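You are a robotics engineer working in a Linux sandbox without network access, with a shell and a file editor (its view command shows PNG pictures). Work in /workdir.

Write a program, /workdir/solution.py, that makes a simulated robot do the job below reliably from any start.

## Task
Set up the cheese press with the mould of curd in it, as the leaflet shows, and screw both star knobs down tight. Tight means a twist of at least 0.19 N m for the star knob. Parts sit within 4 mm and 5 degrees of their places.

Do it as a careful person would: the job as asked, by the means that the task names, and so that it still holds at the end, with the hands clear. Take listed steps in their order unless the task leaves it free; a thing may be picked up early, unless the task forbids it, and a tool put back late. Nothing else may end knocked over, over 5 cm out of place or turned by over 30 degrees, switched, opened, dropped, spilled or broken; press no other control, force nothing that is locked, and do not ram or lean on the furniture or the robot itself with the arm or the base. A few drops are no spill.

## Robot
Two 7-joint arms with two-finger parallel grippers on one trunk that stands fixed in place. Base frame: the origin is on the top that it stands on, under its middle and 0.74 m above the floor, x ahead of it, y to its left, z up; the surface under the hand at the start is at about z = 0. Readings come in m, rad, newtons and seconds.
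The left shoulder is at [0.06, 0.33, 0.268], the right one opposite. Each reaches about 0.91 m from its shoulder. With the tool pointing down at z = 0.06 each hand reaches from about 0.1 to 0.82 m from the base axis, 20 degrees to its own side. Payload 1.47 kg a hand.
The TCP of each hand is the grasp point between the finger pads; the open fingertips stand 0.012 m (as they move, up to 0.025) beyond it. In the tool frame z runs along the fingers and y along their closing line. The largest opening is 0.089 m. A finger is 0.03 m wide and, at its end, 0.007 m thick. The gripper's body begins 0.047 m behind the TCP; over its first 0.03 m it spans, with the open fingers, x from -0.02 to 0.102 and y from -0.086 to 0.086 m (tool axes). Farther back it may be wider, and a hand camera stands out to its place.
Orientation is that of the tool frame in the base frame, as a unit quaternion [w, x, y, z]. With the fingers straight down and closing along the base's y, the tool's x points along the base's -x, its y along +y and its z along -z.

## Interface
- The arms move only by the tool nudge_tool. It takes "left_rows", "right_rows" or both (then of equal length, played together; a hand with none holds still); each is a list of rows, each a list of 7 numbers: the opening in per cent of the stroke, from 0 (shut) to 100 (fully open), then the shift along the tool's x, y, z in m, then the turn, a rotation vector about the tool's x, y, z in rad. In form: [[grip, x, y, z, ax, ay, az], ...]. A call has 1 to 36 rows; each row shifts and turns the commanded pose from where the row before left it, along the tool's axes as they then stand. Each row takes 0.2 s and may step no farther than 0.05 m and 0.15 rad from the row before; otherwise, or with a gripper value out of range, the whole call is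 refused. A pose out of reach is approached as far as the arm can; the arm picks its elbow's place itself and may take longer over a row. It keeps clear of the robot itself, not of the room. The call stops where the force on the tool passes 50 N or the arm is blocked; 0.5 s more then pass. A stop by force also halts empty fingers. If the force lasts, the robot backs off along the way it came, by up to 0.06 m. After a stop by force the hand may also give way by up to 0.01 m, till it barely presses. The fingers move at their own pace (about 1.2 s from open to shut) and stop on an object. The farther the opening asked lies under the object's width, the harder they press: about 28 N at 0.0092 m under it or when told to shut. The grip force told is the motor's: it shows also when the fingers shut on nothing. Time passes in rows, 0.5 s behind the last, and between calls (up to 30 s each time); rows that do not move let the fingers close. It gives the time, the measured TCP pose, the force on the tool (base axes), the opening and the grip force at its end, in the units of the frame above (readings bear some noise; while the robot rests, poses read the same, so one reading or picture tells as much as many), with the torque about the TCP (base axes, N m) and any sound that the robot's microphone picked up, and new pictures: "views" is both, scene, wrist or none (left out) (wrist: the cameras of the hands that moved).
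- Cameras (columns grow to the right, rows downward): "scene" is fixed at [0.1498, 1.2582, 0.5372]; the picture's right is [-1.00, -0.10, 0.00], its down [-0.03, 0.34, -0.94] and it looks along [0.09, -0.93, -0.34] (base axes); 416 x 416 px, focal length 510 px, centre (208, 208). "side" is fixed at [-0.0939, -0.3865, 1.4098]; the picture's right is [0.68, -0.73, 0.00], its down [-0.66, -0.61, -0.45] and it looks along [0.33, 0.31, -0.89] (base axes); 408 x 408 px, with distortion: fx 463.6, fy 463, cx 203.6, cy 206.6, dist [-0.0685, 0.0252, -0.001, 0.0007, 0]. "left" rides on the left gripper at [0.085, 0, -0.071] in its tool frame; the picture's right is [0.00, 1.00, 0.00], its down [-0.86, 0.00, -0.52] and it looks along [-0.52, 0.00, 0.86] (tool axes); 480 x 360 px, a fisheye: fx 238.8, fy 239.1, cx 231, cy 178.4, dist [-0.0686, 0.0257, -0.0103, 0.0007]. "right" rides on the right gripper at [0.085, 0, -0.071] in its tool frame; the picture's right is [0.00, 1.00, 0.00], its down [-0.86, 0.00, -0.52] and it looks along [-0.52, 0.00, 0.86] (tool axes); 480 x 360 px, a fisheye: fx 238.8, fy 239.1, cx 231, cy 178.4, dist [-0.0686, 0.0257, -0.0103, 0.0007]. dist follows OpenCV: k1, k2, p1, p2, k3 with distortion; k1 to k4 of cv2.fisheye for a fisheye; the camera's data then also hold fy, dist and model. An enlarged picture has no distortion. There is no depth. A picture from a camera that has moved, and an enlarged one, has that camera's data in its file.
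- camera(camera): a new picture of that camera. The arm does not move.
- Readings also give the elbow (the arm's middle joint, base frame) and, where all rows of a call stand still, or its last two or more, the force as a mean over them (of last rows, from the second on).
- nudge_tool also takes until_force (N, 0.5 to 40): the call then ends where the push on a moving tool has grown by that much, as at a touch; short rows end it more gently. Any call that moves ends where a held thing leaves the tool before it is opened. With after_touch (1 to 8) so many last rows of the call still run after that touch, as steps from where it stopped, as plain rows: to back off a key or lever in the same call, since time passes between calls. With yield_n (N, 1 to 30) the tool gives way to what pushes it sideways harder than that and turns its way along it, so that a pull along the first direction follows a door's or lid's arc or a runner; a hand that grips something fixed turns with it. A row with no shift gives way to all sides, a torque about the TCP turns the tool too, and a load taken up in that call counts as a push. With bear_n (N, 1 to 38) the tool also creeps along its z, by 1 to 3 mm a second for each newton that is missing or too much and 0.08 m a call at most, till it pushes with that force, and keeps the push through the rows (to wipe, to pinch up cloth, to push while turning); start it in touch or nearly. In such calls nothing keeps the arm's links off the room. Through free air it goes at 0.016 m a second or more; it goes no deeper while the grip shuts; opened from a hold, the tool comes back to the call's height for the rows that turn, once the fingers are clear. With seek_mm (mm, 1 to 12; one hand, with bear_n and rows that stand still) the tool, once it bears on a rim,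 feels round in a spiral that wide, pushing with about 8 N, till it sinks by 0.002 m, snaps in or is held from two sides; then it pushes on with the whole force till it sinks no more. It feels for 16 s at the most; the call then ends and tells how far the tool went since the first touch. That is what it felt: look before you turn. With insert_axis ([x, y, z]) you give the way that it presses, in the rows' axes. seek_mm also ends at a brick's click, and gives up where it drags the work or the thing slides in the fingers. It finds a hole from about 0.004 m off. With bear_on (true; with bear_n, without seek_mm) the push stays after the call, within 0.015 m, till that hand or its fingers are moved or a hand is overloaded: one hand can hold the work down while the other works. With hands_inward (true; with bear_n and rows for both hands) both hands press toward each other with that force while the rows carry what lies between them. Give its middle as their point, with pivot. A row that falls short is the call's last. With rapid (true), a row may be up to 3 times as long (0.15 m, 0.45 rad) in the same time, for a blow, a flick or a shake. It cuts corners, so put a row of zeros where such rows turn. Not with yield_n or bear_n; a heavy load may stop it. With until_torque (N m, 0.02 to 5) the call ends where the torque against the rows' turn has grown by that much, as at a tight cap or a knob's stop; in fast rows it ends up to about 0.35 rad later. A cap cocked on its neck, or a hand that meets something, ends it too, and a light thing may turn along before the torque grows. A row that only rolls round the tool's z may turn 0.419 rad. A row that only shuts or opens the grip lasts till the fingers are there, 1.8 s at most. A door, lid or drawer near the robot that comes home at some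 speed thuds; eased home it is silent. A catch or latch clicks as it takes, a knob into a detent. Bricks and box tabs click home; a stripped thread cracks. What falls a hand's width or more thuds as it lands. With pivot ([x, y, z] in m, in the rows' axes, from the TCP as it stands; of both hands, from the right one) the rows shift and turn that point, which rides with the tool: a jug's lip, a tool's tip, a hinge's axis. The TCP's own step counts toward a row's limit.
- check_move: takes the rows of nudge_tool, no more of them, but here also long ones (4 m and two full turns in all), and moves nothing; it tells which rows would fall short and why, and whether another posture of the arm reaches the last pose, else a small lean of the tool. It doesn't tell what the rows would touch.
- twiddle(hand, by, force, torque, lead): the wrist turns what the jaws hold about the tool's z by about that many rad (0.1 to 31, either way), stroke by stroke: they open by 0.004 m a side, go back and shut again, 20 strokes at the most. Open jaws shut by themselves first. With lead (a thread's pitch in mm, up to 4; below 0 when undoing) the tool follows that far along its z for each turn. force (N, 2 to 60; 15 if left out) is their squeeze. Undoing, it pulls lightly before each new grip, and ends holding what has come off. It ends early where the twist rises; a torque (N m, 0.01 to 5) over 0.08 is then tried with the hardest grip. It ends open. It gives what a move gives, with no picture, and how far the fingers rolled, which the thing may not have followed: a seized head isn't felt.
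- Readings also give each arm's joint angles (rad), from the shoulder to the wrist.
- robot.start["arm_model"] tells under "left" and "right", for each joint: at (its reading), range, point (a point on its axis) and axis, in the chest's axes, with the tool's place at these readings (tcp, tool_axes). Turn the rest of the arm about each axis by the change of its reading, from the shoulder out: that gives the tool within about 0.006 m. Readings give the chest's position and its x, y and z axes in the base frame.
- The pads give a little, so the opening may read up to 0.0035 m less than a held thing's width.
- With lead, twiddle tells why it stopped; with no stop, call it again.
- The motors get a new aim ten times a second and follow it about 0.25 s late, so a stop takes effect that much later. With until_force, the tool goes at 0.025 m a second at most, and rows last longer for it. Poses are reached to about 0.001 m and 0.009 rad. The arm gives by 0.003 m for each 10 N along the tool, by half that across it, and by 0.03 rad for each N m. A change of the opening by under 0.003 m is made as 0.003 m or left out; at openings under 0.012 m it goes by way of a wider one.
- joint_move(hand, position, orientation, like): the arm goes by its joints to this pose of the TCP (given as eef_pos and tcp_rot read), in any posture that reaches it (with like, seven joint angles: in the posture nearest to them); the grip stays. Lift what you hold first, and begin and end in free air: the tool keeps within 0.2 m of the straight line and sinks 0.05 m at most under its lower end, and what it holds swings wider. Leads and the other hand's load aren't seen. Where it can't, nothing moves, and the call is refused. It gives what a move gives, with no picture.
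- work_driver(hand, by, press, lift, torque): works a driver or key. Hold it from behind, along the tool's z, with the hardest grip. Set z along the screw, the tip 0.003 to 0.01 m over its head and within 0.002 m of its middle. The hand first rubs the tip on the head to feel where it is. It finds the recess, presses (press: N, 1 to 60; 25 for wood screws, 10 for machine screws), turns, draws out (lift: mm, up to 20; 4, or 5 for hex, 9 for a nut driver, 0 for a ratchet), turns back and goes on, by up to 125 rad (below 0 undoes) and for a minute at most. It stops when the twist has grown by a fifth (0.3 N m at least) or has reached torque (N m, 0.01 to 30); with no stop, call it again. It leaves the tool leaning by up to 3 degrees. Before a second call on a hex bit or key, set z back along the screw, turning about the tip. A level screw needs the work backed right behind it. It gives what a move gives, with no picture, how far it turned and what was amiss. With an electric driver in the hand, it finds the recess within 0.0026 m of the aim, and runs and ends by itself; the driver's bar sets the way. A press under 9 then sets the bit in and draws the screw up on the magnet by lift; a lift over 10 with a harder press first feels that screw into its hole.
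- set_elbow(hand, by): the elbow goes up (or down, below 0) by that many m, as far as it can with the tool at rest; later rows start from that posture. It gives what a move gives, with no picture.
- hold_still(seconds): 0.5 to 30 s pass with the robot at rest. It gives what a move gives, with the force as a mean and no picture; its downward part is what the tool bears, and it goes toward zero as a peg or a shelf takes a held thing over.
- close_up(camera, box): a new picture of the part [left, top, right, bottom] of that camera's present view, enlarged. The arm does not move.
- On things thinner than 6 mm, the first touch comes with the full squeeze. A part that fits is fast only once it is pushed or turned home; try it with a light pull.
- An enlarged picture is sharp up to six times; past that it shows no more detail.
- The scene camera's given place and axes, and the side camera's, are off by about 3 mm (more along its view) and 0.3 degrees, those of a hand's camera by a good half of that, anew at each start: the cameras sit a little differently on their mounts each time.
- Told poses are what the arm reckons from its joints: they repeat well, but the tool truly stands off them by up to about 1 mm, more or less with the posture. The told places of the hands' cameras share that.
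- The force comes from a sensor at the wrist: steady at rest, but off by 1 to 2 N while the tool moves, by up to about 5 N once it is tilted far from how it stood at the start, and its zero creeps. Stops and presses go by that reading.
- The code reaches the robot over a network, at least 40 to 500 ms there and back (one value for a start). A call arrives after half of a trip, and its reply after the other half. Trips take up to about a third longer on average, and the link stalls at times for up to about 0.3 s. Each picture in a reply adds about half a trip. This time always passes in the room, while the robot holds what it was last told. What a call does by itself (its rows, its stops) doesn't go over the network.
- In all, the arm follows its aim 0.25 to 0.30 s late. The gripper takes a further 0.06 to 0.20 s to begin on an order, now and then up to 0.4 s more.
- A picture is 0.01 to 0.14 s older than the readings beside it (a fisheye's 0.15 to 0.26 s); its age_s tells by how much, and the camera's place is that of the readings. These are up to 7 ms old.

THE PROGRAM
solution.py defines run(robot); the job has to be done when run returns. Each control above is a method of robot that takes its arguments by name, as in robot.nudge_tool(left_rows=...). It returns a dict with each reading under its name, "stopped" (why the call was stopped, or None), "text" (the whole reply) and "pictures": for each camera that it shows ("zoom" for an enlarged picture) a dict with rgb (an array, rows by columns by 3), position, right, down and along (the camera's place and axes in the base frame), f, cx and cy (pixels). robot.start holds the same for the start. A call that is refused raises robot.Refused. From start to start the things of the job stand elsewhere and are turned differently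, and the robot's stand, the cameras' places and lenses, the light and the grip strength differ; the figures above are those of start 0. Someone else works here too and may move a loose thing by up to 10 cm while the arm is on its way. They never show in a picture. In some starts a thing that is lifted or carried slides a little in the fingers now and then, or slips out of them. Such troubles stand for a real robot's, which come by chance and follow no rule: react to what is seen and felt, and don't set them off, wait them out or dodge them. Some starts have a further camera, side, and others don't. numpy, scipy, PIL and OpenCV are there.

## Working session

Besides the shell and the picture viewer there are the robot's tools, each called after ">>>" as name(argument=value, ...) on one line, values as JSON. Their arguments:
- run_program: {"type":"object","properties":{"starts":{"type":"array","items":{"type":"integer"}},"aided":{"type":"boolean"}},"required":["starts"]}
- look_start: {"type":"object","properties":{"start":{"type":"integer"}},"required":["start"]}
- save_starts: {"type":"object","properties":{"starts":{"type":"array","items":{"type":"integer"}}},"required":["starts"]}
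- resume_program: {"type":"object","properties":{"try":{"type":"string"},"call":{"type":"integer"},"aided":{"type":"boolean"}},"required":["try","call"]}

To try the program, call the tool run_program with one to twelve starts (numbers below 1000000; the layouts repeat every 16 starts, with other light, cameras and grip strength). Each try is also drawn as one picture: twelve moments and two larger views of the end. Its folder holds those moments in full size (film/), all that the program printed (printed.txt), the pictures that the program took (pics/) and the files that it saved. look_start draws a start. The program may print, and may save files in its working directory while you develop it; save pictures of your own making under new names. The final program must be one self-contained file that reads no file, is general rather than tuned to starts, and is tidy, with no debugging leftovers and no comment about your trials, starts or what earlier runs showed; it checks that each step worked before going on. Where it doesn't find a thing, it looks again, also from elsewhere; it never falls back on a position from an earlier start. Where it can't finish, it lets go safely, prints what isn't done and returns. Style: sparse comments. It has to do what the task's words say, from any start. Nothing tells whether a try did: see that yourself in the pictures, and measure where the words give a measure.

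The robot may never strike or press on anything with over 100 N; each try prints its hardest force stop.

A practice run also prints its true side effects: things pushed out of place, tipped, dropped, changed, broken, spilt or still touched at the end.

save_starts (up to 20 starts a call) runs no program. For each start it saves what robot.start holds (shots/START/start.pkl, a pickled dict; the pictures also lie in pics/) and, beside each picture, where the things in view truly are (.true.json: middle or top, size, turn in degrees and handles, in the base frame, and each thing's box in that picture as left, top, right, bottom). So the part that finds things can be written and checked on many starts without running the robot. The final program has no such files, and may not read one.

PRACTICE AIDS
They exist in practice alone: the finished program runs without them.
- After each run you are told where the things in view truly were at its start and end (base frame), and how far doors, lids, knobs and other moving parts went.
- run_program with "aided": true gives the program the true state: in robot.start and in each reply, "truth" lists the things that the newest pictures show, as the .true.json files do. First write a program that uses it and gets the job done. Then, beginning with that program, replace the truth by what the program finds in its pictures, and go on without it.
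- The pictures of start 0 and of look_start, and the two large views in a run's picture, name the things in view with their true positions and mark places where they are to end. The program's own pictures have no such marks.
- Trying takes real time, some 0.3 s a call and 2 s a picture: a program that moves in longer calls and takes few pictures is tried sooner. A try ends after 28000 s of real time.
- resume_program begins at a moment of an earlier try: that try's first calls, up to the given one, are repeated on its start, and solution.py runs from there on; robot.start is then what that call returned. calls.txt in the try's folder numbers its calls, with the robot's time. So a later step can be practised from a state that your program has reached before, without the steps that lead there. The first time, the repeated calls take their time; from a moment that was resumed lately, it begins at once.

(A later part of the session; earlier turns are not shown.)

```bash
cd /workdir; grep "TROUBLE\|FITTED\|TOOK\|held \[" runs/024_start3/log.txt | cut -c1-130; sed -n '/TOOK right star/,$p' runs/024_start3/log.txt | grep -v "fingers\|settle" | cut -c1-260 | sed 's/stopped in row/row/; s/the commanded pose.*got//'
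```

```text
[84 127s] TOOK left whey dish lean 0 held [  0.4393 -59.5     35.7494] q [ 0.335 -0.243  0.225  2.63   0.08   0.752 -0.361]
[88 131s] held [  0.456  -59.5817  36.1493] axis [-0.0042 -0.0079 -1.    ] err [0.2 0.2 0.2] rot [ 0.  0. -2.] F [-0.2  0.1 -1.4] 
[96 148s] === FITTED whey dish [ 406.21 -116.95   30.     51.47    0.  ] rel base [ 0.1594 -0.027  30.    ]
[131 208s] TOOK right curd mould lean 0 held [ -0.032 -47.3    78.5  ] q [-0.588 -0.307  0.105  2.623  0.044  0.826  0.005]
[135 213s] held [ -0.8152 -46.7906  78.8619] axis [-0.0028 -0.0101 -0.9999] err [-0.7 -0.1 -0.2] rot [ 4. -4.  1.] F [-0.1  0.2 -4
[144 234s] === FITTED curd mould [ 407.42 -116.53   34.     21.71    0.  ] rel base [-0.9836 -0.6175 34.    ]
[157 262s] TOOK left follower disc lean 0 held [ 0.303  -0.     41.1005] q [ 0.644 -0.801  0.628  2.929  0.531  0.981 -0.518]
[161 266s] held [ 0.3991 -0.0458 45.9848] axis [-0.0088 -0.0016 -1.    ] err [0.2 0.2 0.1] rot [ 0.  0. -1.] F [-0.2 -0.5 -0.3] w 
[167 284s] === FITTED follower disc [ 406.54 -115.24   84.     21.99    0.  ] rel base [ 0.0718 -1.7689 84.    ]
[181 315s] TOOK right pusher block lean -10 held [ 2.532  -0.     34.5841] q [-0.552 -0.822 -0.077  2.995 -0.077  1.143 -0.035]
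[185 318s] held [ 2.4514  0.0365 34.5216] axis [-0.1767  0.0012 -0.9843] err [-0.4 -0.1 -0.3] rot [-1.  1. -4.] F [-0.2  0.2 -0.4]
[202 350s] TOOK right pusher block lean 0 held [-0.5374 -0.     36.8008] q [-0.436 -0.555 -0.023  2.876 -0.024  0.822  0.087]
[206 354s] held [-0.5579 -0.0734 36.9797] axis [-0.0036  0.0044 -1.    ] err [ 0.   0.6 -0.5] rot [-1. -3. -4.] F [-0.2  0.1 -0.8]
[212 371s] === FITTED pusher block [ 408.01 -117.01   98.     77.19    0.  ] rel base [-1.6369 -0.223  98.    ]
[221 388s] TOOK right press bar lean 0 held [-31.8491  -0.      26.9904] q [ 0.468 -0.429  0.559  2.737  0.316  0.803 -0.808]
[228 396s] held [-31.7299  -0.1188  30.7726] axis [-0.0667 -0.0029 -0.9978] err [-0.  -0.2  0.2] rot [-2. -4.  5.] F [-0.1  0.3 -0
[234 415s] held [-31.7596  -0.137   30.879 ] axis [-0.066  -0.0029 -0.9978] err [ 0.9  0.1 -0. ] rot [0. 1. 1.] F [-0.5  0.4 -0.8]
[238 421s] held [-31.7941  -0.1458  30.914 ] axis [-0.0661 -0.0029 -0.9978] err [ 0.7  0.6 -0. ] rot [1. 2. 1.] F [-0.6  0.3 -0.6]
[242 430s] held [-31.8513  -0.1576  30.912 ] axis [-0.0668 -0.0029 -0.9978] err [ 0.9  0.1 -0.2] rot [1. 6. 3.] F [-1.4  0.5 -0.2]
[248 441s] === FITTED press bar [ 407.68 -117.4   150.     -8.09    0.  ] rel base [ -1.3634   0.2136 150.    ]
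[258 459s] TOOK right press spring lean 0 held [ 0.0959 -0.     29.    ] q [ 0.344  0.286  0.817  2.117 -0.276  0.843  0.279]
[262 463s] held [-0.0963  0.1143 28.9347] axis [-0.0007 -0.0017 -1.    ] err [ 0.7 -0.1 -0.1] rot [ 2. -2.  4.] F [-0.3  0.1 -0.3]
[266 476s] held [-0.1859  0.122  28.9766] axis [ 0.0005 -0.0017 -1.    ] err [0.4 0.2 0.2] rot [ 1. -2.  1.] F [-0.4  0.1  0.5] w 
[270 481s] held [-0.2582  0.1234 29.0118] axis [ 0.0013 -0.0017 -1.    ] err [ 0.5  0.4 -0.2] rot [ 1. -2.  2.] F [-0.4  0.   0.7]
[274 487s] held [-0.3271  0.1097 29.0306] axis [ 0.0013 -0.0017 -1.    ] err [-0.3 -0.  -0.1] rot [ 0. -1.  2.] F [-0.9  0.   0.4]
[278 492s] held [-0.3727  0.1412 28.9818] axis [ 0.0022 -0.0017 -1.    ] err [ 0.5 -0.4  0.1] rot [ 0. -1.  2.] F [-0.5  0.3  0.5]
[284 506s] === FITTED press spring [ 493.61 -130.16  168.    -38.31    0.  ] rel base [-88.2397   0.4148 168.    ]
[296 531s] TOOK left press spring lean 0 held [-0.4056 -0.     28.5988] q [-0.424 -0.82   0.524  2.965  0.456  0.976 -0.316]
[300 536s] held [-0.3955  0.0736 28.6045] axis [ 0.0038 -0.002  -1.    ] err [-0.4  0.2 -0.1] rot [-1. -2.  1.] F [-0.2 -0.3 -0.1]
[307 558s] === FITTED press spring [ 320.02 -105.4   168.    -53.42    0.  ] rel base [ 87.1086   1.0019 168.    ]
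[323 592s] TOOK right thrust washer lean 0 held [ 0.2639 -0.     26.9995] q [-0.449  0.293  0.609  2.063 -0.216  0.85   0.286]
[327 595s] held [ 0.31    0.0388 26.8584] axis [-0.0037 -0.004  -1.    ] err [0.1 0.3 0.2] rot [0. 0. 2.] F [-0.3 -0.1 -0.3] w 0.0
[334 611s] === FITTED thrust washer [ 492.79 -129.84  204.     21.8     0.  ] rel base [-87.3802   0.2182 204.    ]
[343 627s] TOOK right thrust washer lean -10 held [ 4.5139 -0.     28.4489] q [-0.41  -0.782  0.445  2.939  0.271  1.119 -0.517]
[347 630s] held [ 4.4992  0.0596 28.2348] axis [-0.1753  0.0005 -0.9845] err [-0.2  0.2 -0.3] rot [ 0. -1. -1.] F [-0.2 -0.1 -0.2]
[364 661s] TOOK right thrust washer lean 0 held [ 0.3718 -0.     26.7027] q [-0.503 -0.63   0.555  2.864  0.415  0.871 -0.056]
[368 664s] held [ 0.0646  0.1073 26.3707] axis [ 0.004  -0.0008 -1.    ] err [-0.7  0.8 -0.4] rot [-4. -1.  1.] F [-0.6  0.  -0.2]
[374 678s] === FITTED thrust washer [ 320.18 -104.44  204.     54.22    0.  ] rel base [ 87.085    0.0322 204.    ]
[383 694s] TOOK right star knob lean 0 held [-0.7846 -0.     32.4984] q [-0.159 -0.82   0.485  2.972  0.428  0.972 -0.569]
[387 700s] held [-0.4634  0.0698 31.8482] axis [ 0.0008  0.0005 -1.    ] err [0.3 0.5 0.4] rot [-4. -1. -0.] F [-0.7  0.  -0.5] w 
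[434 819s] === FITTED star knob [ 493.67 -129.85  214.08  151.39    0.  ] rel base [-88.247    0.1055 214.076 ]
[451 848s] TOOK right star knob lean 0 held [-0.7615 -0.     31.8974] q [ 1.606 -1.285 -0.764  3.054 -0.754  1.344  0.414]
[456 856s] held [-0.5383  0.0125 31.5052] axis [-0.0028  0.0021 -1.    ] err [ 0.5 -0.3  0.1] rot [ 2. -4. -1.] F [-0.6 -0.2 -0.2]
[502 966s] === FITTED star knob [ 320.33 -103.72  216.    102.08    0.  ] rel base [ 87.0494  -0.7059 215.9953]
[383 694s] TOOK right star knob lean 0 held [-0.7846 -0.     32.4984] q [-0.159 -0.82   0.485  2.972  0.428  0.972 -0.569]
[386 700s] match 117 post 0.97 [ 493.71 -129.78    0.    171.61    0.  ] d [0.08 0.37 0.  ]
[387 700s] match 118 star knob 0.69 [ 549.63 -153.49  251.25  156.86    0.36] d [ 0.32  0.07 -0.65]
[387 700s] match 119 star knob 0.65 [ 548.99 -153.25  251.73  156.86    0.61] d [ 1.01  0.04 -1.12]
[387 700s] held [-0.4634  0.0698 31.8482] axis [ 0.0008  0.0005 -1.    ] err [0.3 0.5 0.4] rot [-4. -1. -0.] F [-0.7  0.  -0.5] w 0.0372 gf 27.5
[391 708s] feel True foot [ 494.14 -129.98  221.65  156.61    0.16] err [ 0.4 -0.1  0.2] rot [-2. -0. -2.] F [-0.4 -0.5  0.5] w 0.0372 gf 27.6
[393 718s] feel True foot [ 493.89 -129.81  220.45 -118.47    0.13] err [ 0.4 -0.5 -0. ] rot [-2. -2. -1.] F [-0.6 -0.7 -0.4] w 0.0372 gf 27.5
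[400 734s] stroke 4.19 z 219.45 None T [0.03, -0.13, -0.02] err [ 0.2  0.4 -0.7] rot [2. 1. 2.] F [ 0.2  0.5 -2. ] w 0.0372 gf 28.3
[405 746s] stroke 4.19 z 218.45 None T [0.04, -0.12, 0.04] err [-0.3 -0.5 -1. ] rot [-1.  2. -1.] F [-1.7 -2.5 -0.1] w 0.0372 gf 28.4
[410 758s] stroke 4.19 z 217.45 None T [0.06, -0.14, 0.01] err [ 0.2 -0.5 -0.8] rot [-2.  3.  2.] F [-1.2 -2.5  0. ] w 0.0372 gf 28.0
[415 770s] stroke 4.19 z 216.45 None T [0.03, -0.07, 0.03] err [-0.  -0.2  0.1] rot [ 0.  0. -1.] F [-0.6  0.1  0. ] w 0.0372 gf 27.9
[420 781s] stroke 4.19 z 215.45 None T [0.08, -0.13, 0.03] err [ 0.1 -0.4 -1. ] rot [ 1.  3. -3.] F [-1.7 -2.7  0. ] w 0.0372 gf 28.0
[426 801s] stroke 4.18 z 214.45 None T [-0.11, -0.04, 0.03] err [-0.  -0.7 -0.8] rot [-2. -1.  3.] F [-2.1 -3.   0. ] w 0.0372 gf 27.8
[431 814s] STOP nudge_tool row 18 (right hand): the torque grew by the amount asked; the commanded pose is now the measured one
[431 814s] stroke 1.58 z 214.08 row 18 (right hand): the torque grew by the amount asked; the commanded pose is now the measured one T [0.03, -0.1, -0.15] err [ 0.6 -0.1 -0. ] rot [ 2.  1. -2.] F [-0.8  0.9  0.2] w 0.0372 gf 28.1
[434 819s] match 120 star knob 0.72 [ 493.67 -129.85  214.08  151.39    0.  ] d [-0.04 -0.08  0.  ]
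[434 819s] === FITTED star knob [ 493.67 -129.85  214.08  151.39    0.  ] rel base [-88.247    0.1055 214.076 ]
[437 828s] unwind right [-0.867 -0.963 -0.227  2.423 -0.19   1.669 -1.288]
[438 828s] check: left hand would fall short: row 25, 26, 27, 28, 29, 30 (row 25: the arm would meet the other arm; short by 0.025 m and 0.0 rad; no clear posture reaches the last pose from here; it does with the tool turned by [-0.209, -0.14, 0.0] rad about t
[439 828s] check: left hand would fall short: row 27, 28, 29, 30 (row 27: the arm would meet the other arm; short by 0.047 m and 0.0 rad; no clear posture reaches the last pose from here; it does with the tool turned by [-0.489, -0.175, 0.0] rad about the base
[440 828s] check: left hand would fall short: row 27, 28, 29, 30 (row 27: the arm would meet the robot's body; short by 0.039 m and 0.0 rad; another posture of the arm reaches the last pose)
[441 828s] check: left hand would fall short: row 27, 28, 29, 30 (row 27: the arm would meet the other arm; short by 0.05 m and 0.0 rad; another posture of the arm reaches the last pose)
[442 828s] check: left hand would fall short: row 24, 25, 26, 27, 28, 29, 30 (row 24: the arm would meet the other arm; short by 0.014 m and 0.052 rad; no clear posture reaches the last pose from here; it does with the tool turned by [-0.262, 0.052, 0.035] rad
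[446 836s] match 121 star knob 0.77 [ 170.24 -177.65    0.      4.7     0.  ] d [-0.46 -0.52  0.  ]
[448 842s] feel False foot [ 170.7  -177.2    31.7    64.84    0.23] err [ 0.5  0.5 -0.4] rot [ 2. -3.  2.] F [-0.7 -0.2  0.2] w 0.056 gf 0.1
[451 848s] TOOK right star knob lean 0 held [-0.7615 -0.     31.8974] q [ 1.606 -1.285 -0.764  3.054 -0.754  1.344  0.414]
[452 850s] elbow [ 1.606 -1.285 -0.764  3.054 -0.754  1.344  0.414] [ 1.054 -1.045 -0.145  3.107 -0.143  1.077 -0.082] err [ 0.3 -0.1 -0.6] rot [ 3. -1.  2.] F [-0.4 -0.2 -0.2] w 0.0372 gf 28.4
[455 856s] match 122 post 0.97 [ 319.95 -104.67    0.    171.61    0.  ] d [0.43 0.26 0.  ]
[456 856s] match 123 star knob 0.69 [ 380.21 -114.13  250.5   111.44    0.06] d [ 0.22  0.01 -0.39]
[456 856s] match 124 star knob 0.64 [ 379.68 -114.06  250.85  111.44    0.56] d [ 0.75  0.01 -0.75]
[456 856s] match 125 star knob 0.66 [ 379.89 -114.07  250.69  111.44    0.38] d [ 0.52  0.04 -8.58]
[456 856s] held [-0.5383  0.0125 31.5052] axis [-0.0028  0.0021 -1.    ] err [ 0.5 -0.3  0.1] rot [ 2. -4. -1.] F [-0.6 -0.2 -0.2] w 0.0372 gf 28.0
[460 863s] feel True foot [ 320.1  -104.67  223.6   111.61    0.12] err [ 0.1 -0.1  0.1] rot [-2.  1.  1.] F [-0.6 -0.2  0.4] w 0.0372 gf 28.1
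[462 873s] feel True foot [ 319.59 -104.58  222.4  -162.22    0.32] err [-0.  -0.6 -0. ] rot [-2.  0.  3.] F [-0.7 -0.4 -0.3] w 0.0372 gf 28.1
[469 888s] stroke 4.19 z 221.39 None T [0.06, -0.12, -0.05] err [ 0.1  0.5 -1. ] rot [-1.  2. -3.] F [ 0.2  0.9 -2.3] w 0.0372 gf 28.0
[474 900s] stroke 4.19 z 220.39 None T [0.05, -0.09, 0.03] err [-0.1  0.6 -0.9] rot [-1.  4. -3.] F [-2.9  1.   0.1] w 0.0372 gf 28.6
[479 912s] stroke 4.19 z 219.39 None T [0.06, -0.1, -0.01] err [-0.3  0.6 -0.8] rot [-1.  2.  1.] F [-2.9  0.6  0.2] w 0.0372 gf 27.7
[484 925s] stroke 4.19 z 218.39 None T [0.08, -0.07, -0.01] err [-0.2  0.5 -1.2] rot [ 0.  3. -2.] F [ 0.5  0.4 -2.3] w 0.0372 gf 27.7
[489 939s] stroke 4.19 z 217.39 None T [0.05, -0.06, -0.05] err [-0.5  0.2 -1.3] rot [-3.  0.  2.] F [ 0.5  0.6 -2.3] w 0.0372 gf 28.0
[494 951s] stroke 4.2 z 216.39 None T [0.05, -0.1, 0.04] err [ 0.   0.6 -1.4] rot [-1.  2. -6.] F [-3.   0.8 -0.1] w 0.0372 gf 28.1
[499 961s] STOP nudge_tool row 6 (right hand): the torque grew by the amount asked; the commanded pose is now the measured one
[499 961s] stroke 1.66 z 216.0 row 6 (right hand): the torque grew by the amount asked; the commanded pose is now the measured one T [0.02, -0.08, -0.23] err [-0.7 -0.1 -0.3] rot [ 0.  0. -1.] F [-0.9 -0.7  0.2] w 0.0372 gf 28.0
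[502 966s] match 126 star knob 0.77 [ 320.33 -103.72  216.    102.08    0.  ] d [0.38 0.96 0.  ]
[502 966s] === FITTED star knob [ 320.33 -103.72  216.    102.08    0.  ] rel base [ 87.0494  -0.7059 215.9953]
[508 977s] feel False foot [ 319.6  -104.2   247.8   162.05    0.16] err [-0.7 -0.5 -0.3] rot [ 2. -2. -1.] F [-0.4 -0.2 -0.1] w 0.056 gf 0.2
[513 984s] STOP nudge_tool row 2 (right hand): the torque grew by the amount asked; the commanded pose is now the measured one
[513 984s] stroke 0.01 z 215.99 row 2 (right hand): the torque grew by the amount asked; the commanded pose is now the measured one T [0.09, -0.03, -0.22] err [-0.7 -0.7  0.6] rot [-0. -2. -3.] F [-0.3 -1.4  0.2] w 0.0372 gf 27.5
[514 986s] TIGHTEN 1 0.08 True
[522 998s] feel False foot [ 493.2  -129.9   245.9   151.29    0.11] err [-0.5 -0.  -0.3] rot [ 2. -0. -2.] F [-0.4 -0.2  0.1] w 0.056 gf 0.1
[527 1005s] STOP nudge_tool row 2 (right hand): the torque grew by the amount asked; the commanded pose is now the measured one
[527 1005s] stroke 0.03 z 214.07 row 2 (right hand): the torque grew by the amount asked; the commanded pose is now the measured one T [0.04, -0.04, -0.16] err [-0.1 -0.   0.5] rot [ 4. -1. -1.] F [-0.3  0.   0.1] w 0.0372 gf 26.7
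[528 1007s] TIGHTEN 0 0.08 True
[535 1018s] feel False foot [ 320.3  -103.8   248.2   161.58    0.11] err [-0.  -0.1  0.1] rot [ 2. -0.  1.] F [-0.5 -0.4  0. ] w 0.056 gf 0.0
[540 1024s] STOP nudge_tool row 2 (right hand): the torque grew by the amount asked; the commanded pose is now the measured one
[540 1024s] stroke 0.06 z 215.98 row 2 (right hand): the torque grew by the amount asked; the commanded pose is now the measured one T [-0.05, -0.08, -0.25] err [-1.3 -0.4 -0.4] rot [-2.  0.  1.] F [-3.5  0.9  0.1] w 0.0372 gf 27.8
[541 1026s] TIGHTEN 1 0.14 True
[547 1036s] feel False foot [ 493.1  -130.2   246.    149.62    0.23] err [-0.6 -0.3 -0.2] rot [ 1.  4. -2.] F [-0.4 -0.3  0. ] w 0.056 gf 0.2
[552 1043s] STOP nudge_tool row 2 (right hand): the torque grew by the amount asked; the commanded pose is now the measured one
[552 1043s] stroke 0.02 z 214.06 row 2 (right hand): the torque grew by the amount asked; the commanded pose is now the measured one T [0.05, -0.06, -0.21] err [0.6 0.1 0.6] rot [1. 2. 4.] F [0.4 0.3 0.4] w 0.0372 gf 27.3
[553 1044s] TIGHTEN 0 0.14 True
[562 1059s] feel False foot [ 320.5  -103.6   247.8   158.21    0.16] err [ 0.2  0.1 -0.3] rot [-2.  2.  4.] F [-0.4 -0.3 -0.2] w 0.056 gf 0.0
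[567 1065s] STOP nudge_tool row 2 (right hand): the torque grew by the amount asked; the commanded pose is now the measured one
[567 1065s] stroke 0.03 z 215.97 row 2 (right hand): the torque grew by the amount asked; the commanded pose is now the measured one T [0.02, -0.1, 0.1] err [-0.2 -1.   0.6] rot [-4.  1. -5.] F [-0.2 -0.2  0.1] w 0.0372 gf 27.4
[568 1067s] TIGHTEN 1 0.2 True
[577 1081s] feel False foot [ 493.7  -130.1   246.    148.42    0.11] err [ 0.  -0.2 -0.1] rot [-2.  1.  0.] F [-0.3 -0.2  0.1] w 0.056 gf 0.0
[582 1088s] STOP nudge_tool row 3 (right hand): the torque grew by the amount asked; the commanded pose is now the measured one
[582 1088s] stroke 0.06 z 214.05 row 3 (right hand): the torque grew by the amount asked; the commanded pose is now the measured one T [0.06, -0.05, -0.23] err [0.1 0.  0.6] rot [-3. -1.  2.] F [-0.4  0.7  0.4] w 0.0372 gf 27.1
[583 1090s] TIGHTEN 0 0.2 True
[590 1102s] feel False foot [ 320.5  -103.5   247.5   156.57    0.23] err [ 0.2  0.2 -0.6] rot [-4.  1.  2.] F [-0.4 -0.2  0. ] w 0.056 gf 0.2
[595 1108s] STOP nudge_tool row 2 (right hand): the torque grew by the amount asked; the commanded pose is now the measured one
[595 1108s] stroke 0.07 z 215.95 row 2 (right hand): the torque grew by the amount asked; the commanded pose is now the measured one T [0.05, -0.04, 0.18] err [ 0.2 -0.9  0. ] rot [-8.  2. -3.] F [ 1.4 -0.3  0.1] w 0.0372 gf 27.8
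[596 1110s] TIGHTEN 1 0.26 True
[605 1124s] feel False foot [ 493.8  -129.5   245.8   144.98    0.16] err [ 0.1  0.4 -0.3] rot [-1.  3. -2.] F [-0.4 -0.5  0.2] w 0.056 gf 0.2
[610 1131s] STOP nudge_tool row 3 (right hand): the torque grew by the amount asked; the commanded pose is now the measured one
[610 1131s] stroke 0.09 z 214.03 row 3 (right hand): the torque grew by the amount asked; the commanded pose is now the measured one T [0.05, -0.05, -0.3] err [-0.   0.1  0.2] rot [-1.  3. -1.] F [-0.7  0.2  0.5] w 0.0372 gf 27.1
[611 1132s] TIGHTEN 0 0.26 True
[613 1135s] end
```

View /workdir/runs/024_start3/film.png

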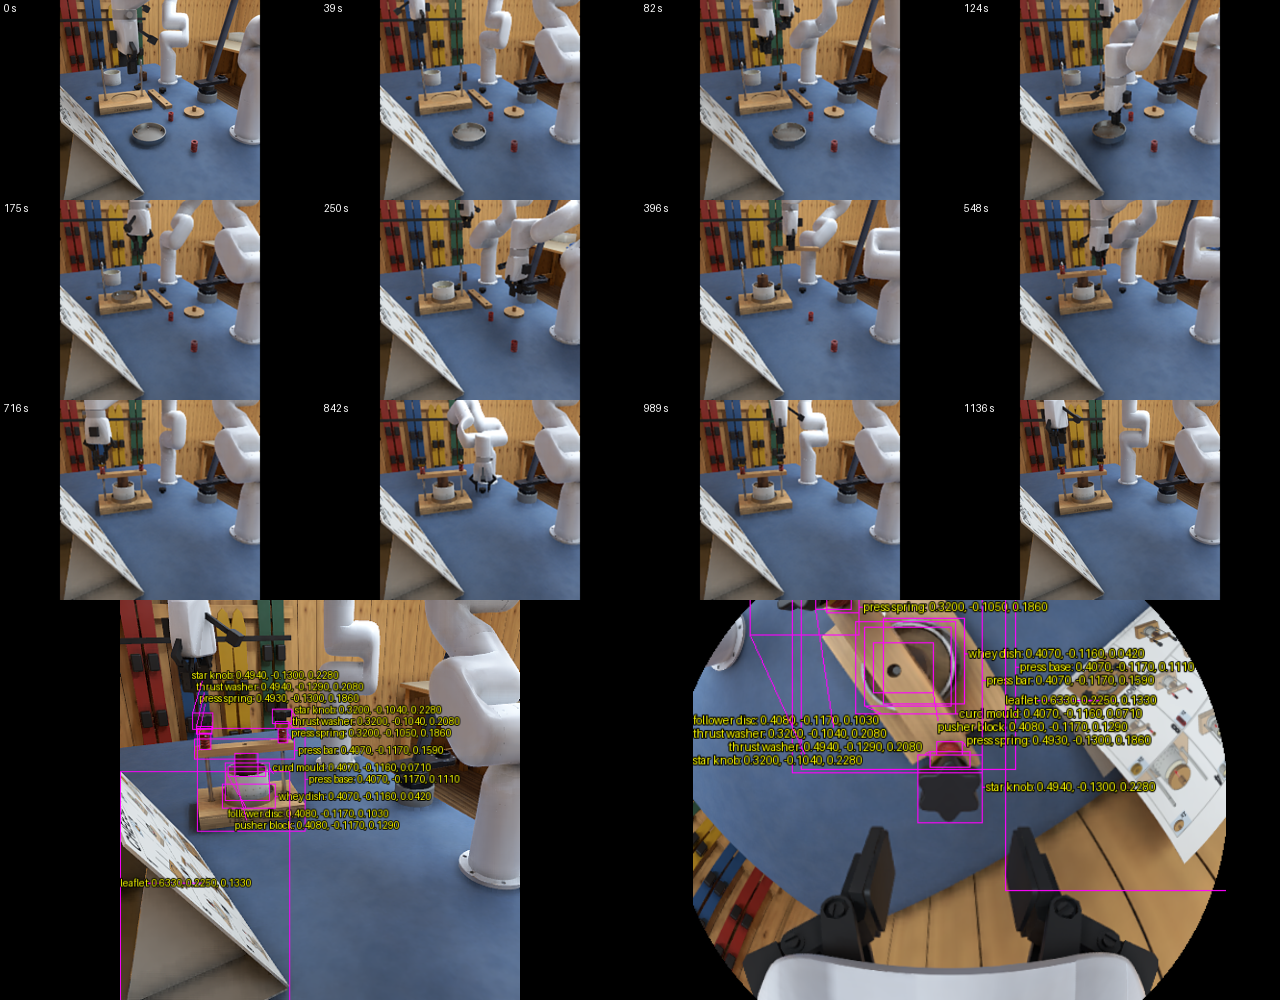

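```bash
cd /workdir && cat build.sh && cat ed.py && cat dev/a_vision.py
```

```text
#!/bin/sh
cd /workdir
cat dev/a_vision.py dev/b_robot.py dev/c_task.py > clean.py
if [ "$1" = clean ]; then cp clean.py solution.py; else cat clean.py dev/z_debug.py $1 > solution.py; fi
python -m py_compile solution.py && wc -l clean.py
import sys
def sub(f,a,b,n=1):
    p='/workdir/dev/'+{'a':'a_vision.py','b':'b_robot.py','c':'c_task.py','z':'z_debug.py'}.get(f,f)
    s=open(p).read()
    assert s.count(a)>=1, ('missing',a[:60])
    assert n==0 or s.count(a)==n, ('count',s.count(a),a[:60])
    open(p,'w').write(s.replace(a,b))
def between(f,start,end,new):
    p='/workdir/dev/'+{'a':'a_vision.py','b':'b_robot.py','c':'c_task.py','z':'z_debug.py'}.get(f,f)
    s=open(p).read(); i=s.index(start); j=s.index(end,i+1) if end else len(s)
    open(p,'w').write(s[:i]+new+s[j:])
"""Set up the cheese press as its leaflet shows and screw both star knobs tight.

Poses are 4x4 matrices in the base frame; a part's pose is that of the middle of its foot.
"""
from dataclasses import dataclass
from functools import cached_property

import cv2
import numpy as np
from scipy.optimize import least_squares
from scipy.spatial.transform import Rotation

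UP = np.array([0.0, 0.0, 1.0])
SIDE = {"left": 1, "right": -1}
SHOULDERS = {name: np.array([0.06, 0.33 * side]) for name, side in SIDE.items()}
FEET = [(np.zeros(2), 0.055)] + [(xy, 0.063) for xy in SHOULDERS.values()]
STROKE, PAD, WRIST = 0.089, 0.015, 0.247   # full opening, half a pad's width, wrist behind the TCP
ROLL_LIMIT, SWEEP = 2.7, 4 * np.pi / 3     # of the wrist either way, and of one stroke on a knob
TUCKED = 0.21                              # distance of a drawn-in hand from its shoulder

# Places to look from, as distance from the shoulder and azimuth (outward is positive).
STATIONS = [(0.23, -1.2), (0.42, -0.7), (0.4, -0.1), (0.24, 0.2)]
MORE_STATIONS = [(0.23, -1.6), (0.36, -1.1), (0.25, -0.6), (0.52, -0.7), (0.5, -0.3), (0.45, 0.3), (0.25, 0.9)]
# Roll of the wrist, and the TCP's distance behind and above the post's end.
CALIBRATION_VIEWS = [(-1.9, 0.075, 0.06), (-1.9, 0.0, 0.06), (0.0, 0.0, 0.06), (0.0, 0.075, 0.06),
                     (0.0, 0.04, 0.13), (1.9, 0.075, 0.06), (1.9, 0.0, 0.06)]
SHIFTS = [(r * np.cos(a), r * np.sin(a)) for r, n in ((0.0, 1), (0.001, 4), (0.002, 6))
          for a in np.arange(n) * 2 * np.pi / n]


class Trouble(Exception):
    """A step went wrong and may be tried again."""


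# ---------------------------------------------------------------- geometry

def wrap(angle, period=2 * np.pi):
    return (angle + period / 2) % period - period / 2


def turn(vector):
    return Rotation.from_rotvec(vector).as_matrix()


def rotvec(matrix):
    return Rotation.from_matrix(matrix).as_rotvec()


def pose(position=(0, 0, 0), axes=np.eye(3)):
    result = np.eye(4)
    result[:3, :3], result[:3, 3] = axes, position
    return result


def standing(xy, z=0.0, yaw=0.0):
    return pose((xy[0], xy[1], z), turn(UP * yaw))


def hanging(position, yaw, lean=0.0):
    """Tool pointing down with its camera toward yaw; a positive lean raises the camera."""
    return pose(position, turn(UP * yaw) @ np.diag([1, -1, -1]) @ turn((0, lean, 0)))


def raised(frame, by):
    return pose(UP * by) @ frame


def at_height(frame, z):
    return raised(frame, z - frame[2, 3])


def carry(frame, points):
    return np.asarray(points) @ frame[:3, :3].T + frame[:3, 3]


def bearing(vector):
    return np.arctan2(vector[1], vector[0])


def heading(angle):
    return np.array([np.cos(angle), np.sin(angle)])


def part_yaw(frame):
    return bearing(frame[:, 0])


def tool_yaw(frame):
    return bearing(frame[:, 1]) + np.pi / 2


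def tilt(frame):
    return np.arccos(min(1.0, abs(frame[2, 2])))


def apart(a, b):
    return np.linalg.norm(a[:2, 3] - b[:2, 3])


def corner_distance(a, b):
    """Signed distance to a corner, from the signed distances to its two sides."""
    return np.hypot(np.maximum(a, 0), np.maximum(b, 0)) + np.minimum(np.maximum(a, b), 0)


def line(start, end, step, spin):
    """Poses from start to end, no more than step and spin apart."""
    shift, twist = end[:3, 3] - start[:3, 3], rotvec(end[:3, :3] @ start[:3, :3].T)
    count = int(max(np.linalg.norm(shift) / step, np.linalg.norm(twist) / spin)) + 1
    return [pose(start[:3, 3] + t * shift, turn(t * twist) @ start[:3, :3]) for t in np.arange(1, count + 1) / count]


# ---------------------------------------------------------------- the parts

def ring(radius, z, count=48, x=0.0, lobes=0.0):
    """Edge points, each followed by its tangent."""
    a = np.linspace(0, 2 * np.pi, count, endpoint=False)
    r, dr = radius + lobes * np.cos(6 * a), -6 * lobes * np.sin(6 * a)
    c, s = np.cos(a), np.sin(a)
    tangent = np.c_[dr * c - r * s, dr * s + r * c, 0 * a]
    return np.c_[x + r * c, r * s, z + 0 * a, tangent / np.hypot(r, dr)[:, None]]


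def rectangle(half_x, half_y, z, spacing):
    edges = []
    for sign in (1, -1):
        for x in np.arange(spacing / 2 - half_x, half_x, spacing):
            edges.append((x, sign * half_y, z, -sign, 0, 0))
        for y in np.arange(spacing / 2 - half_y, half_y, spacing):
            edges.append((sign * half_x, y, z, 0, sign, 0))
    return np.array(edges)


@dataclass(eq=False)
class Kind:
    name: str
    height: float
    radius: float
    edges: np.ndarray
    paint: str = ""
    face: float = 0.0          # height of the face that shows the paint
    half: tuple = (0.0, 0.0)   # half sides, for the rectangular parts
    period: float = 0.0        # turn after which it looks the same; 0 if round
    skirt: np.ndarray = None   # lower edges, seen only on the near side
    shaft: tuple = None        # heights between which its flanks are seen
    width: float = 0.0         # between the pads
    tips: float = 0.0          # height of the fingertips in the grasp
    floor: float = 0.002       # lowest height that a pad's corner may take
    offset: tuple = (0.0, 0.0)  # of the grasp from the part's axis, in tool x and y

    @property
    def extent(self):
        return np.hypot(*self.half) + self.radius

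    def distance(self, frame, points):
        """Level distance of points from the part's footprint."""
        x, y = np.moveaxis((points[..., :2] - frame[:2, 3]) @ frame[:2, :2], -1, 0)
        return corner_distance(np.abs(x) - self.half[0], np.abs(y) - self.half[1]) - self.radius

    def outline(self, eye):
        """The edges that are seen from eye, in the part's own frame."""
        edges = [self.edges]
        if self.skirt is not None:
            outward = np.cross(self.skirt[:, 3:], UP)
            sight = eye - self.skirt[:, :3]
            near = (outward * sight).sum(1) > 0.3 * np.linalg.norm(sight[:, :2], axis=1)
            edges.append(self.skirt[near & (self.skirt[:, :2] @ eye[:2] > 0)])
        if self.shaft:
            spread = np.arccos(min(1.0, self.radius / np.linalg.norm(eye[:2])))
            for a in (bearing(eye) - spread, bearing(eye) + spread):
                edges.append([(*self.radius * heading(a), z, *UP) for z in np.linspace(*self.shaft, 10)])
        return np.vstack(edges)


POST_X, POST_TOP, PITCH = 0.088, 0.222, 0.0015
POST = Kind("post", POST_TOP, 0.005, ring(0.004, POST_TOP), shaft=(0.213, 0.2205))
BASE = Kind("press base", 0.034, 0.0, np.r_[rectangle(0.12, 0.082, 0.034, 0.008), ring(0.063, 0.034)],
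            "wood", 0.034, half=(0.12, 0.082), period=np.pi)
DISH = Kind("whey dish", 0.024, 0.062, np.r_[ring(0.062, 0.024, 64), ring(0.059, 0.024, 64)],
            "steel", 0.016, width=0.005, tips=0.011, floor=0.008, offset=(0.0, 0.0595))
MOULD = Kind("curd mould", 0.074, 0.05, np.r_[ring(0.05, 0.074, 64), ring(0.047, 0.074, 64)],
             "cream", 0.066, width=0.005, tips=0.054, floor=0.054, offset=(0.0, 0.0473))
FOLLOWER = Kind("follower disc", 0.038, 0.046, np.r_[ring(0.046, 0.014, 72), ring(0.007, 0.038, 24)],
                "wood", 0.014, width=0.018, tips=0.017, floor=0.0165)
PUSHER = Kind("pusher block", 0.063, 0.025, np.r_[ring(0.025, 0.052, 64), ring(0.003, 0.063, 16)],
              "brown", 0.052, width=0.05, tips=0.013)
BAR = Kind("press bar", 0.018, 0.0,
           np.vstack([rectangle(0.112, 0.018, 0.018, 0.006)]
                     + [ring(0.0058, 0.018, 24, x) for x in (-POST_X, 0, POST_X)]),
           "wood", 0.018, half=(0.112, 0.018), period=np.pi, width=0.036, tips=0.003, offset=(0.033, 0.0))
SPRING = Kind("press spring", 0.036, 0.011, np.r_[ring(0.011, 0.036), ring(0.006, 0.036, 32)],
              "red", 0.03, width=0.022, tips=0.004)
WASHER = Kind("thrust washer", 0.009, 0.015, np.r_[ring(0.015, 0.009), ring(0.0055, 0.009, 32)],
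              "brass", 0.008, width=0.03, tips=0.002)
KNOB = Kind("star knob", 0.028, 0.02, ring(0.019, 0.0268, 96, lobes=0.00295), "black", 0.025,
            period=np.pi / 3, skirt=ring(0.019, 0.013, 96, lobes=0.00295), width=0.038, tips=0.008)
STOCK = {BASE: 1, BAR: 1, MOULD: 1, DISH: 1, FOLLOWER: 1, PUSHER: 1, SPRING: 2, WASHER: 2, KNOB: 2}

# Ranges of log red/blue, log red/green and log brightness, each relative to the table top.
PAINTS = {
    "table": [((-9, 0.25), (-9, 0.14), (-9, 0.7))],
    "wood": [((0.78, 1.4), (0.3, 0.56), (-0.05, 9))],
    "steel": [((0.28, 0.78), (0.12, 0.42), (-0.5, 9))],
    "cream": [((0.45, 0.9), (0.1, 0.36), (0.15, 9))],
    "brown": [((0.52, 1.5), (0.27, 0.78), (-1.0, 0.15))],
    "red": [((0.75, 9), (0.68, 9), (-9, 9))],
    "brass": [((0.8, 9), (0.15, 0.75), (-9, 9)), ((0.35, 9), (0.1, 0.75), (0.55, 9))],
    "black": [((0.25, 0.8), (0.1, 0.42), (-9, -0.3))],
}


# ---------------------------------------------------------------- vision

def remap(image, pixels):
    flat = pixels.reshape(-1, 2).astype(np.float32)
    block = np.pad(flat, ((0, -len(flat) % 1024), (0, 0))).reshape(-1, 1024, 2)
    values = cv2.remap(image, block, None, cv2.INTER_LINEAR, borderMode=cv2.BORDER_CONSTANT)
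    return values.reshape(len(block) * 1024, -1)[:len(flat)].reshape(*pixels.shape[:-1], -1)


def grid(low, high, cell, z=0.0):
    x, y = np.meshgrid(*(np.arange(a, b, cell) for a, b in zip(low, high)))
    return np.dstack([x, y, 0 * x + z])


def camera_pose(picture):
    return pose(picture["position"], turn(rotvec(np.array([picture["right"], picture["down"], picture["along"]]).T)))


class View:
    """A picture of a hand's camera; mount corrects the camera's told pose."""

    def __init__(self, picture, told, mount):
        self.picture, self.told, self.frame = picture, told, told @ mount
        self.rgb = np.asarray(picture["rgb"], np.float32)
        self.eye = self.frame[:3, 3]

    def local(self, points):
        return (points - self.eye) @ self.frame[:3, :3]

    def pixels(self, points):
        pic, p = self.picture, self.local(points)
        if pic.get("model") == "fisheye":
            r = np.hypot(p[..., 0], p[..., 1]) + 1e-9
            a = np.arctan2(r, p[..., 2])
            scale = a * np.polyval([*pic["dist"][::-1], 1], a * a) / r
        else:
            scale = 1 / np.maximum(p[..., 2], 1e-6)
        return p[..., :2] * scale[..., None] * (pic["f"], pic.get("fy", pic["f"])) + (pic["cx"], pic["cy"])

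    def inside(self, pixels, margin=2):
        return ((pixels > margin) & (pixels < np.array(self.rgb.shape[1::-1]) - 1 - margin)).all(-1)

    def shows(self, points):
        """Whether points are in the picture and not behind the open gripper."""
        x, y, z = np.moveaxis(self.local(points), -1, 0)
        free = (y < 0.13 * z) | ((y < 0.55 * z) & (np.abs(x) < 0.3 * z))
        return free & (np.hypot(x, y) < 1.4 * z) & self.inside(self.pixels(points))

    @cached_property
    def colours(self):
        logs = np.log(cv2.GaussianBlur(self.rgb, (0, 0), 0.7) + 4)
        return np.dstack([logs[..., 0] - logs[..., 2], logs[..., 0] - logs[..., 1],
                          np.log(np.exp(logs).mean(2))])

    @cached_property
    def table_colour(self):
        points = grid((0.0, -0.6), (0.7, 0.7), 0.005)
        seen = remap(self.colours, self.pixels(points[self.shows(points)]))
        bluest = np.percentile(seen[:, 0], 15)
        return np.median(seen[seen[:, 0] < bluest + 0.1], axis=0)

    def painted(self, points, paint):
        colours = remap(self.colours, self.pixels(points)) - self.table_colour
        return np.max([np.clip(0.5 + np.minimum(colours - box[:, 0], box[:, 1] - colours) / 0.1, 0, 1).min(-1)
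                       for box in np.array(PAINTS[paint])], axis=0)

    @cached_property
    def slopes(self):
        smooth = cv2.GaussianBlur(self.rgb, (0, 0), 1.0)
        return [cv2.Sobel(smooth, cv2.CV_32F, *order, scale=1 / 8) for order in ((1, 0), (0, 1))]

    @cached_property
    def grain(self):
        gx, gy = self.slopes
        return np.sqrt(4 * np.median((gx * gx + gy * gy).sum(2)) + 2.0)

    @cached_property
    def edge_field(self):
        """Edge direction as a doubled angle; unit length on clear edges."""
        gx, gy = self.slopes
        xx, yy, xy = (gx * gx).sum(2), (gy * gy).sum(2), (gx * gy).sum(2)
        return np.dstack([xx - yy, 2 * xy]) / (xx + yy + np.float32(self.grain ** 2))[..., None]

    def normals(self, points, tangents):
        along = self.pixels(points + 1e-4 * tangents) - self.pixels(points)
        return along[:, ::-1] * (1, -1) / (np.linalg.norm(along, axis=1, keepdims=True) + 1e-12)

    def edge_offsets(self, pixels, normals, window):
        """Distance along each normal to the best edge within window, and that edge's weight."""
        steps = np.arange(-window, window + 0.1, 0.5)
        line = pixels[:, None] + steps[:, None] * normals[:, None]
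        gx, gy = (remap(slope, line) for slope in self.slopes)
        strength = np.linalg.norm(gx * normals[:, None, :1] + gy * normals[:, None, 1:], axis=2)
        before, here, after = strength[:, :-2], strength[:, 1:-1], strength[:, 2:]
        merit = here * (here >= before) * (here > after) * np.exp(-(steps[1:-1] / window) ** 2)
        best = np.arange(len(pixels)), merit.argmax(1)
        bend = np.minimum(before[best] - 2 * here[best] + after[best], -1e-6)
        offsets = steps[1:-1][best[1]] + np.clip(0.25 * (before[best] - after[best]) / bend, -0.5, 0.5)
        weights = merit[best] ** 2 / (merit[best] ** 2 + 4 * self.grain ** 2)
        return offsets, weights * self.inside(pixels, window)


def match(view, kind, guess, spans, tool=None):
    """Fit a part's edges to a picture.

    spans: how far guess may be off along and about the base's axes, or those of the tool that holds it.
    Returns the pose and the share of the edges that the picture bears out.
    """
    spans = np.array(spans, float)
    outline = kind.outline(carry(np.linalg.inv(guess), view.eye))
    axes, pivot = (np.eye(3), carry(guess, UP * kind.height)) if tool is None else (tool[:3, :3], carry(tool, UP * 0.018))
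    arms, tangents = carry(guess, outline[:, :3]) - pivot, outline[:, 3:] @ guess[:3, :3].T

    def moved(x):
        return (pivot + x[..., :3] @ axes.T)[..., None, :] + arms @ np.swapaxes(turn(x[..., 3:] @ axes.T), -1, -2)

    def support(field, x, normals):
        doubled = np.c_[normals[:, 0] ** 2 - normals[:, 1] ** 2, 2 * normals[:, 0] * normals[:, 1]]
        return (remap(field, view.pixels(moved(x))) * doubled).sum(-1)

    def normals_at(x):
        return view.normals(moved(x), tangents @ turn(axes @ x[3:]).T)

    lever = np.r_[1, 1, 1, [np.linalg.norm(np.cross(arms, axis), axis=1).max() for axis in axes.T]]
    per_metre = view.picture["f"] / view.local(pivot)[2]
    cell = max(0.0004, 1.5 / per_metre)
    while np.prod(2 * np.round(spans * lever / cell) + 1) > 12000:
        cell *= 1.1
    ticks = [np.arange(-n, n + 1) * cell / arm for n, arm in zip(np.round(spans * lever / cell), lever)]
    field = cv2.GaussianBlur(view.edge_field, (0, 0), max(0.7, 0.4 * cell * per_metre))
    best, x = -np.inf, None
    for spin in ticks[5]:
        trials = np.stack(np.meshgrid(*ticks[:5], [spin]), -1).reshape(-1, 6)
        scores = support(field, trials, normals_at(np.r_[np.zeros(5), spin])).mean(1)
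        if scores.max() > best:
            best, x = scores.max(), trials[scores.argmax()]

    free = np.flatnonzero(spans)
    for window in np.round(np.geomspace(max(4.0, 1.3 * cell * per_metre), 3.0, 6)):
        pixels, normals = view.pixels(moved(x)), normals_at(x)
        offsets, weights = view.edge_offsets(pixels, normals, window)
        shifted = view.pixels(moved(x + 1e-6 * np.eye(6)[free]))
        jacobian = ((shifted - pixels) * normals).sum(-1).T / 1e-6
        prior, step = np.diag(9 / spans[free] ** 2), np.zeros(len(free))
        for _ in range(5):
            w = weights / (1 + ((offsets - jacobian @ step) / (window / 4)) ** 2)
            step = np.linalg.solve((jacobian.T * w) @ jacobian + prior, (jacobian.T * w) @ offsets - prior @ x[free])
        x[free] += step

    shown = view.inside(view.pixels(moved(x)))
    borne = support(view.edge_field, x, normals_at(x)) > 0.5
    found = pose(pivot + axes @ x[:3], turn(axes @ x[3:])) @ pose(-pivot) @ guess
    return found, (borne & shown).sum() / max(shown.sum(), 0.6 * len(shown))


def lug_bearing(view, dish):
    """Direction of one of the dish's six lugs: theirs are the only radial edges in it."""
    a, r = np.meshgrid(np.radians(np.arange(0, 360, 0.5)), np.linspace(0.05, 0.056, 7))
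    band = remap(view.rgb, view.pixels(carry(dish, np.dstack([r * np.cos(a), r * np.sin(a), 0 * a + 0.011]))))
    change = np.linalg.norm(np.roll(band, 2, 1) - np.roll(band, -2, 1), axis=2)
    change = change ** 2 / (change ** 2 + (4 * np.median(change) + 2) ** 2)
    return part_yaw(dish) + np.angle((change * np.exp(6j * a)).sum()) / 6


def candidates(view, kind, cell=0.002):
    """Scored guesses at a part on the table: its paint within its outline, and bare table round it."""
    points = grid(view.eye[:2] - 0.45, view.eye[:2] + 0.45, cell, kind.face)
    shown = view.shows(points)
    table = view.painted(points, "table")
    inner = (shown * (1 - table) * (0.5 + 0.5 * view.painted(points, kind.paint))).astype(np.float32)
    outer = (shown * table).astype(np.float32)
    size = (int((kind.extent + 0.015) / cell) + 0.1) * cell
    stencil = grid((-size, -size), (size + cell / 2, size + cell / 2), cell)
    best, yaws = np.zeros_like(inner), np.zeros_like(inner)
    for yaw in np.radians(np.arange(0, 180, 3)) if any(kind.half) else [0.0]:
        distance = kind.distance(standing((0, 0), 0, yaw), stencil)
        body, margin = distance < -0.002, (distance > 0.004) & (distance < 0.013)
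        score = cv2.filter2D(inner, -1, body / body.sum()) * cv2.filter2D(outer, -1, margin / margin.sum())
        yaws[score > best] = yaw
        best = np.maximum(best, score)
    found = []
    while len(found) < 6 and best.max() > 0.25:
        at = np.unravel_index(best.argmax(), best.shape)
        found.append((best[at], kind, standing(points[at], 0, yaws[at])))
        best[kind.distance(found[-1][2], points) < kind.radius + kind.half[1]] = 0
    return found
```

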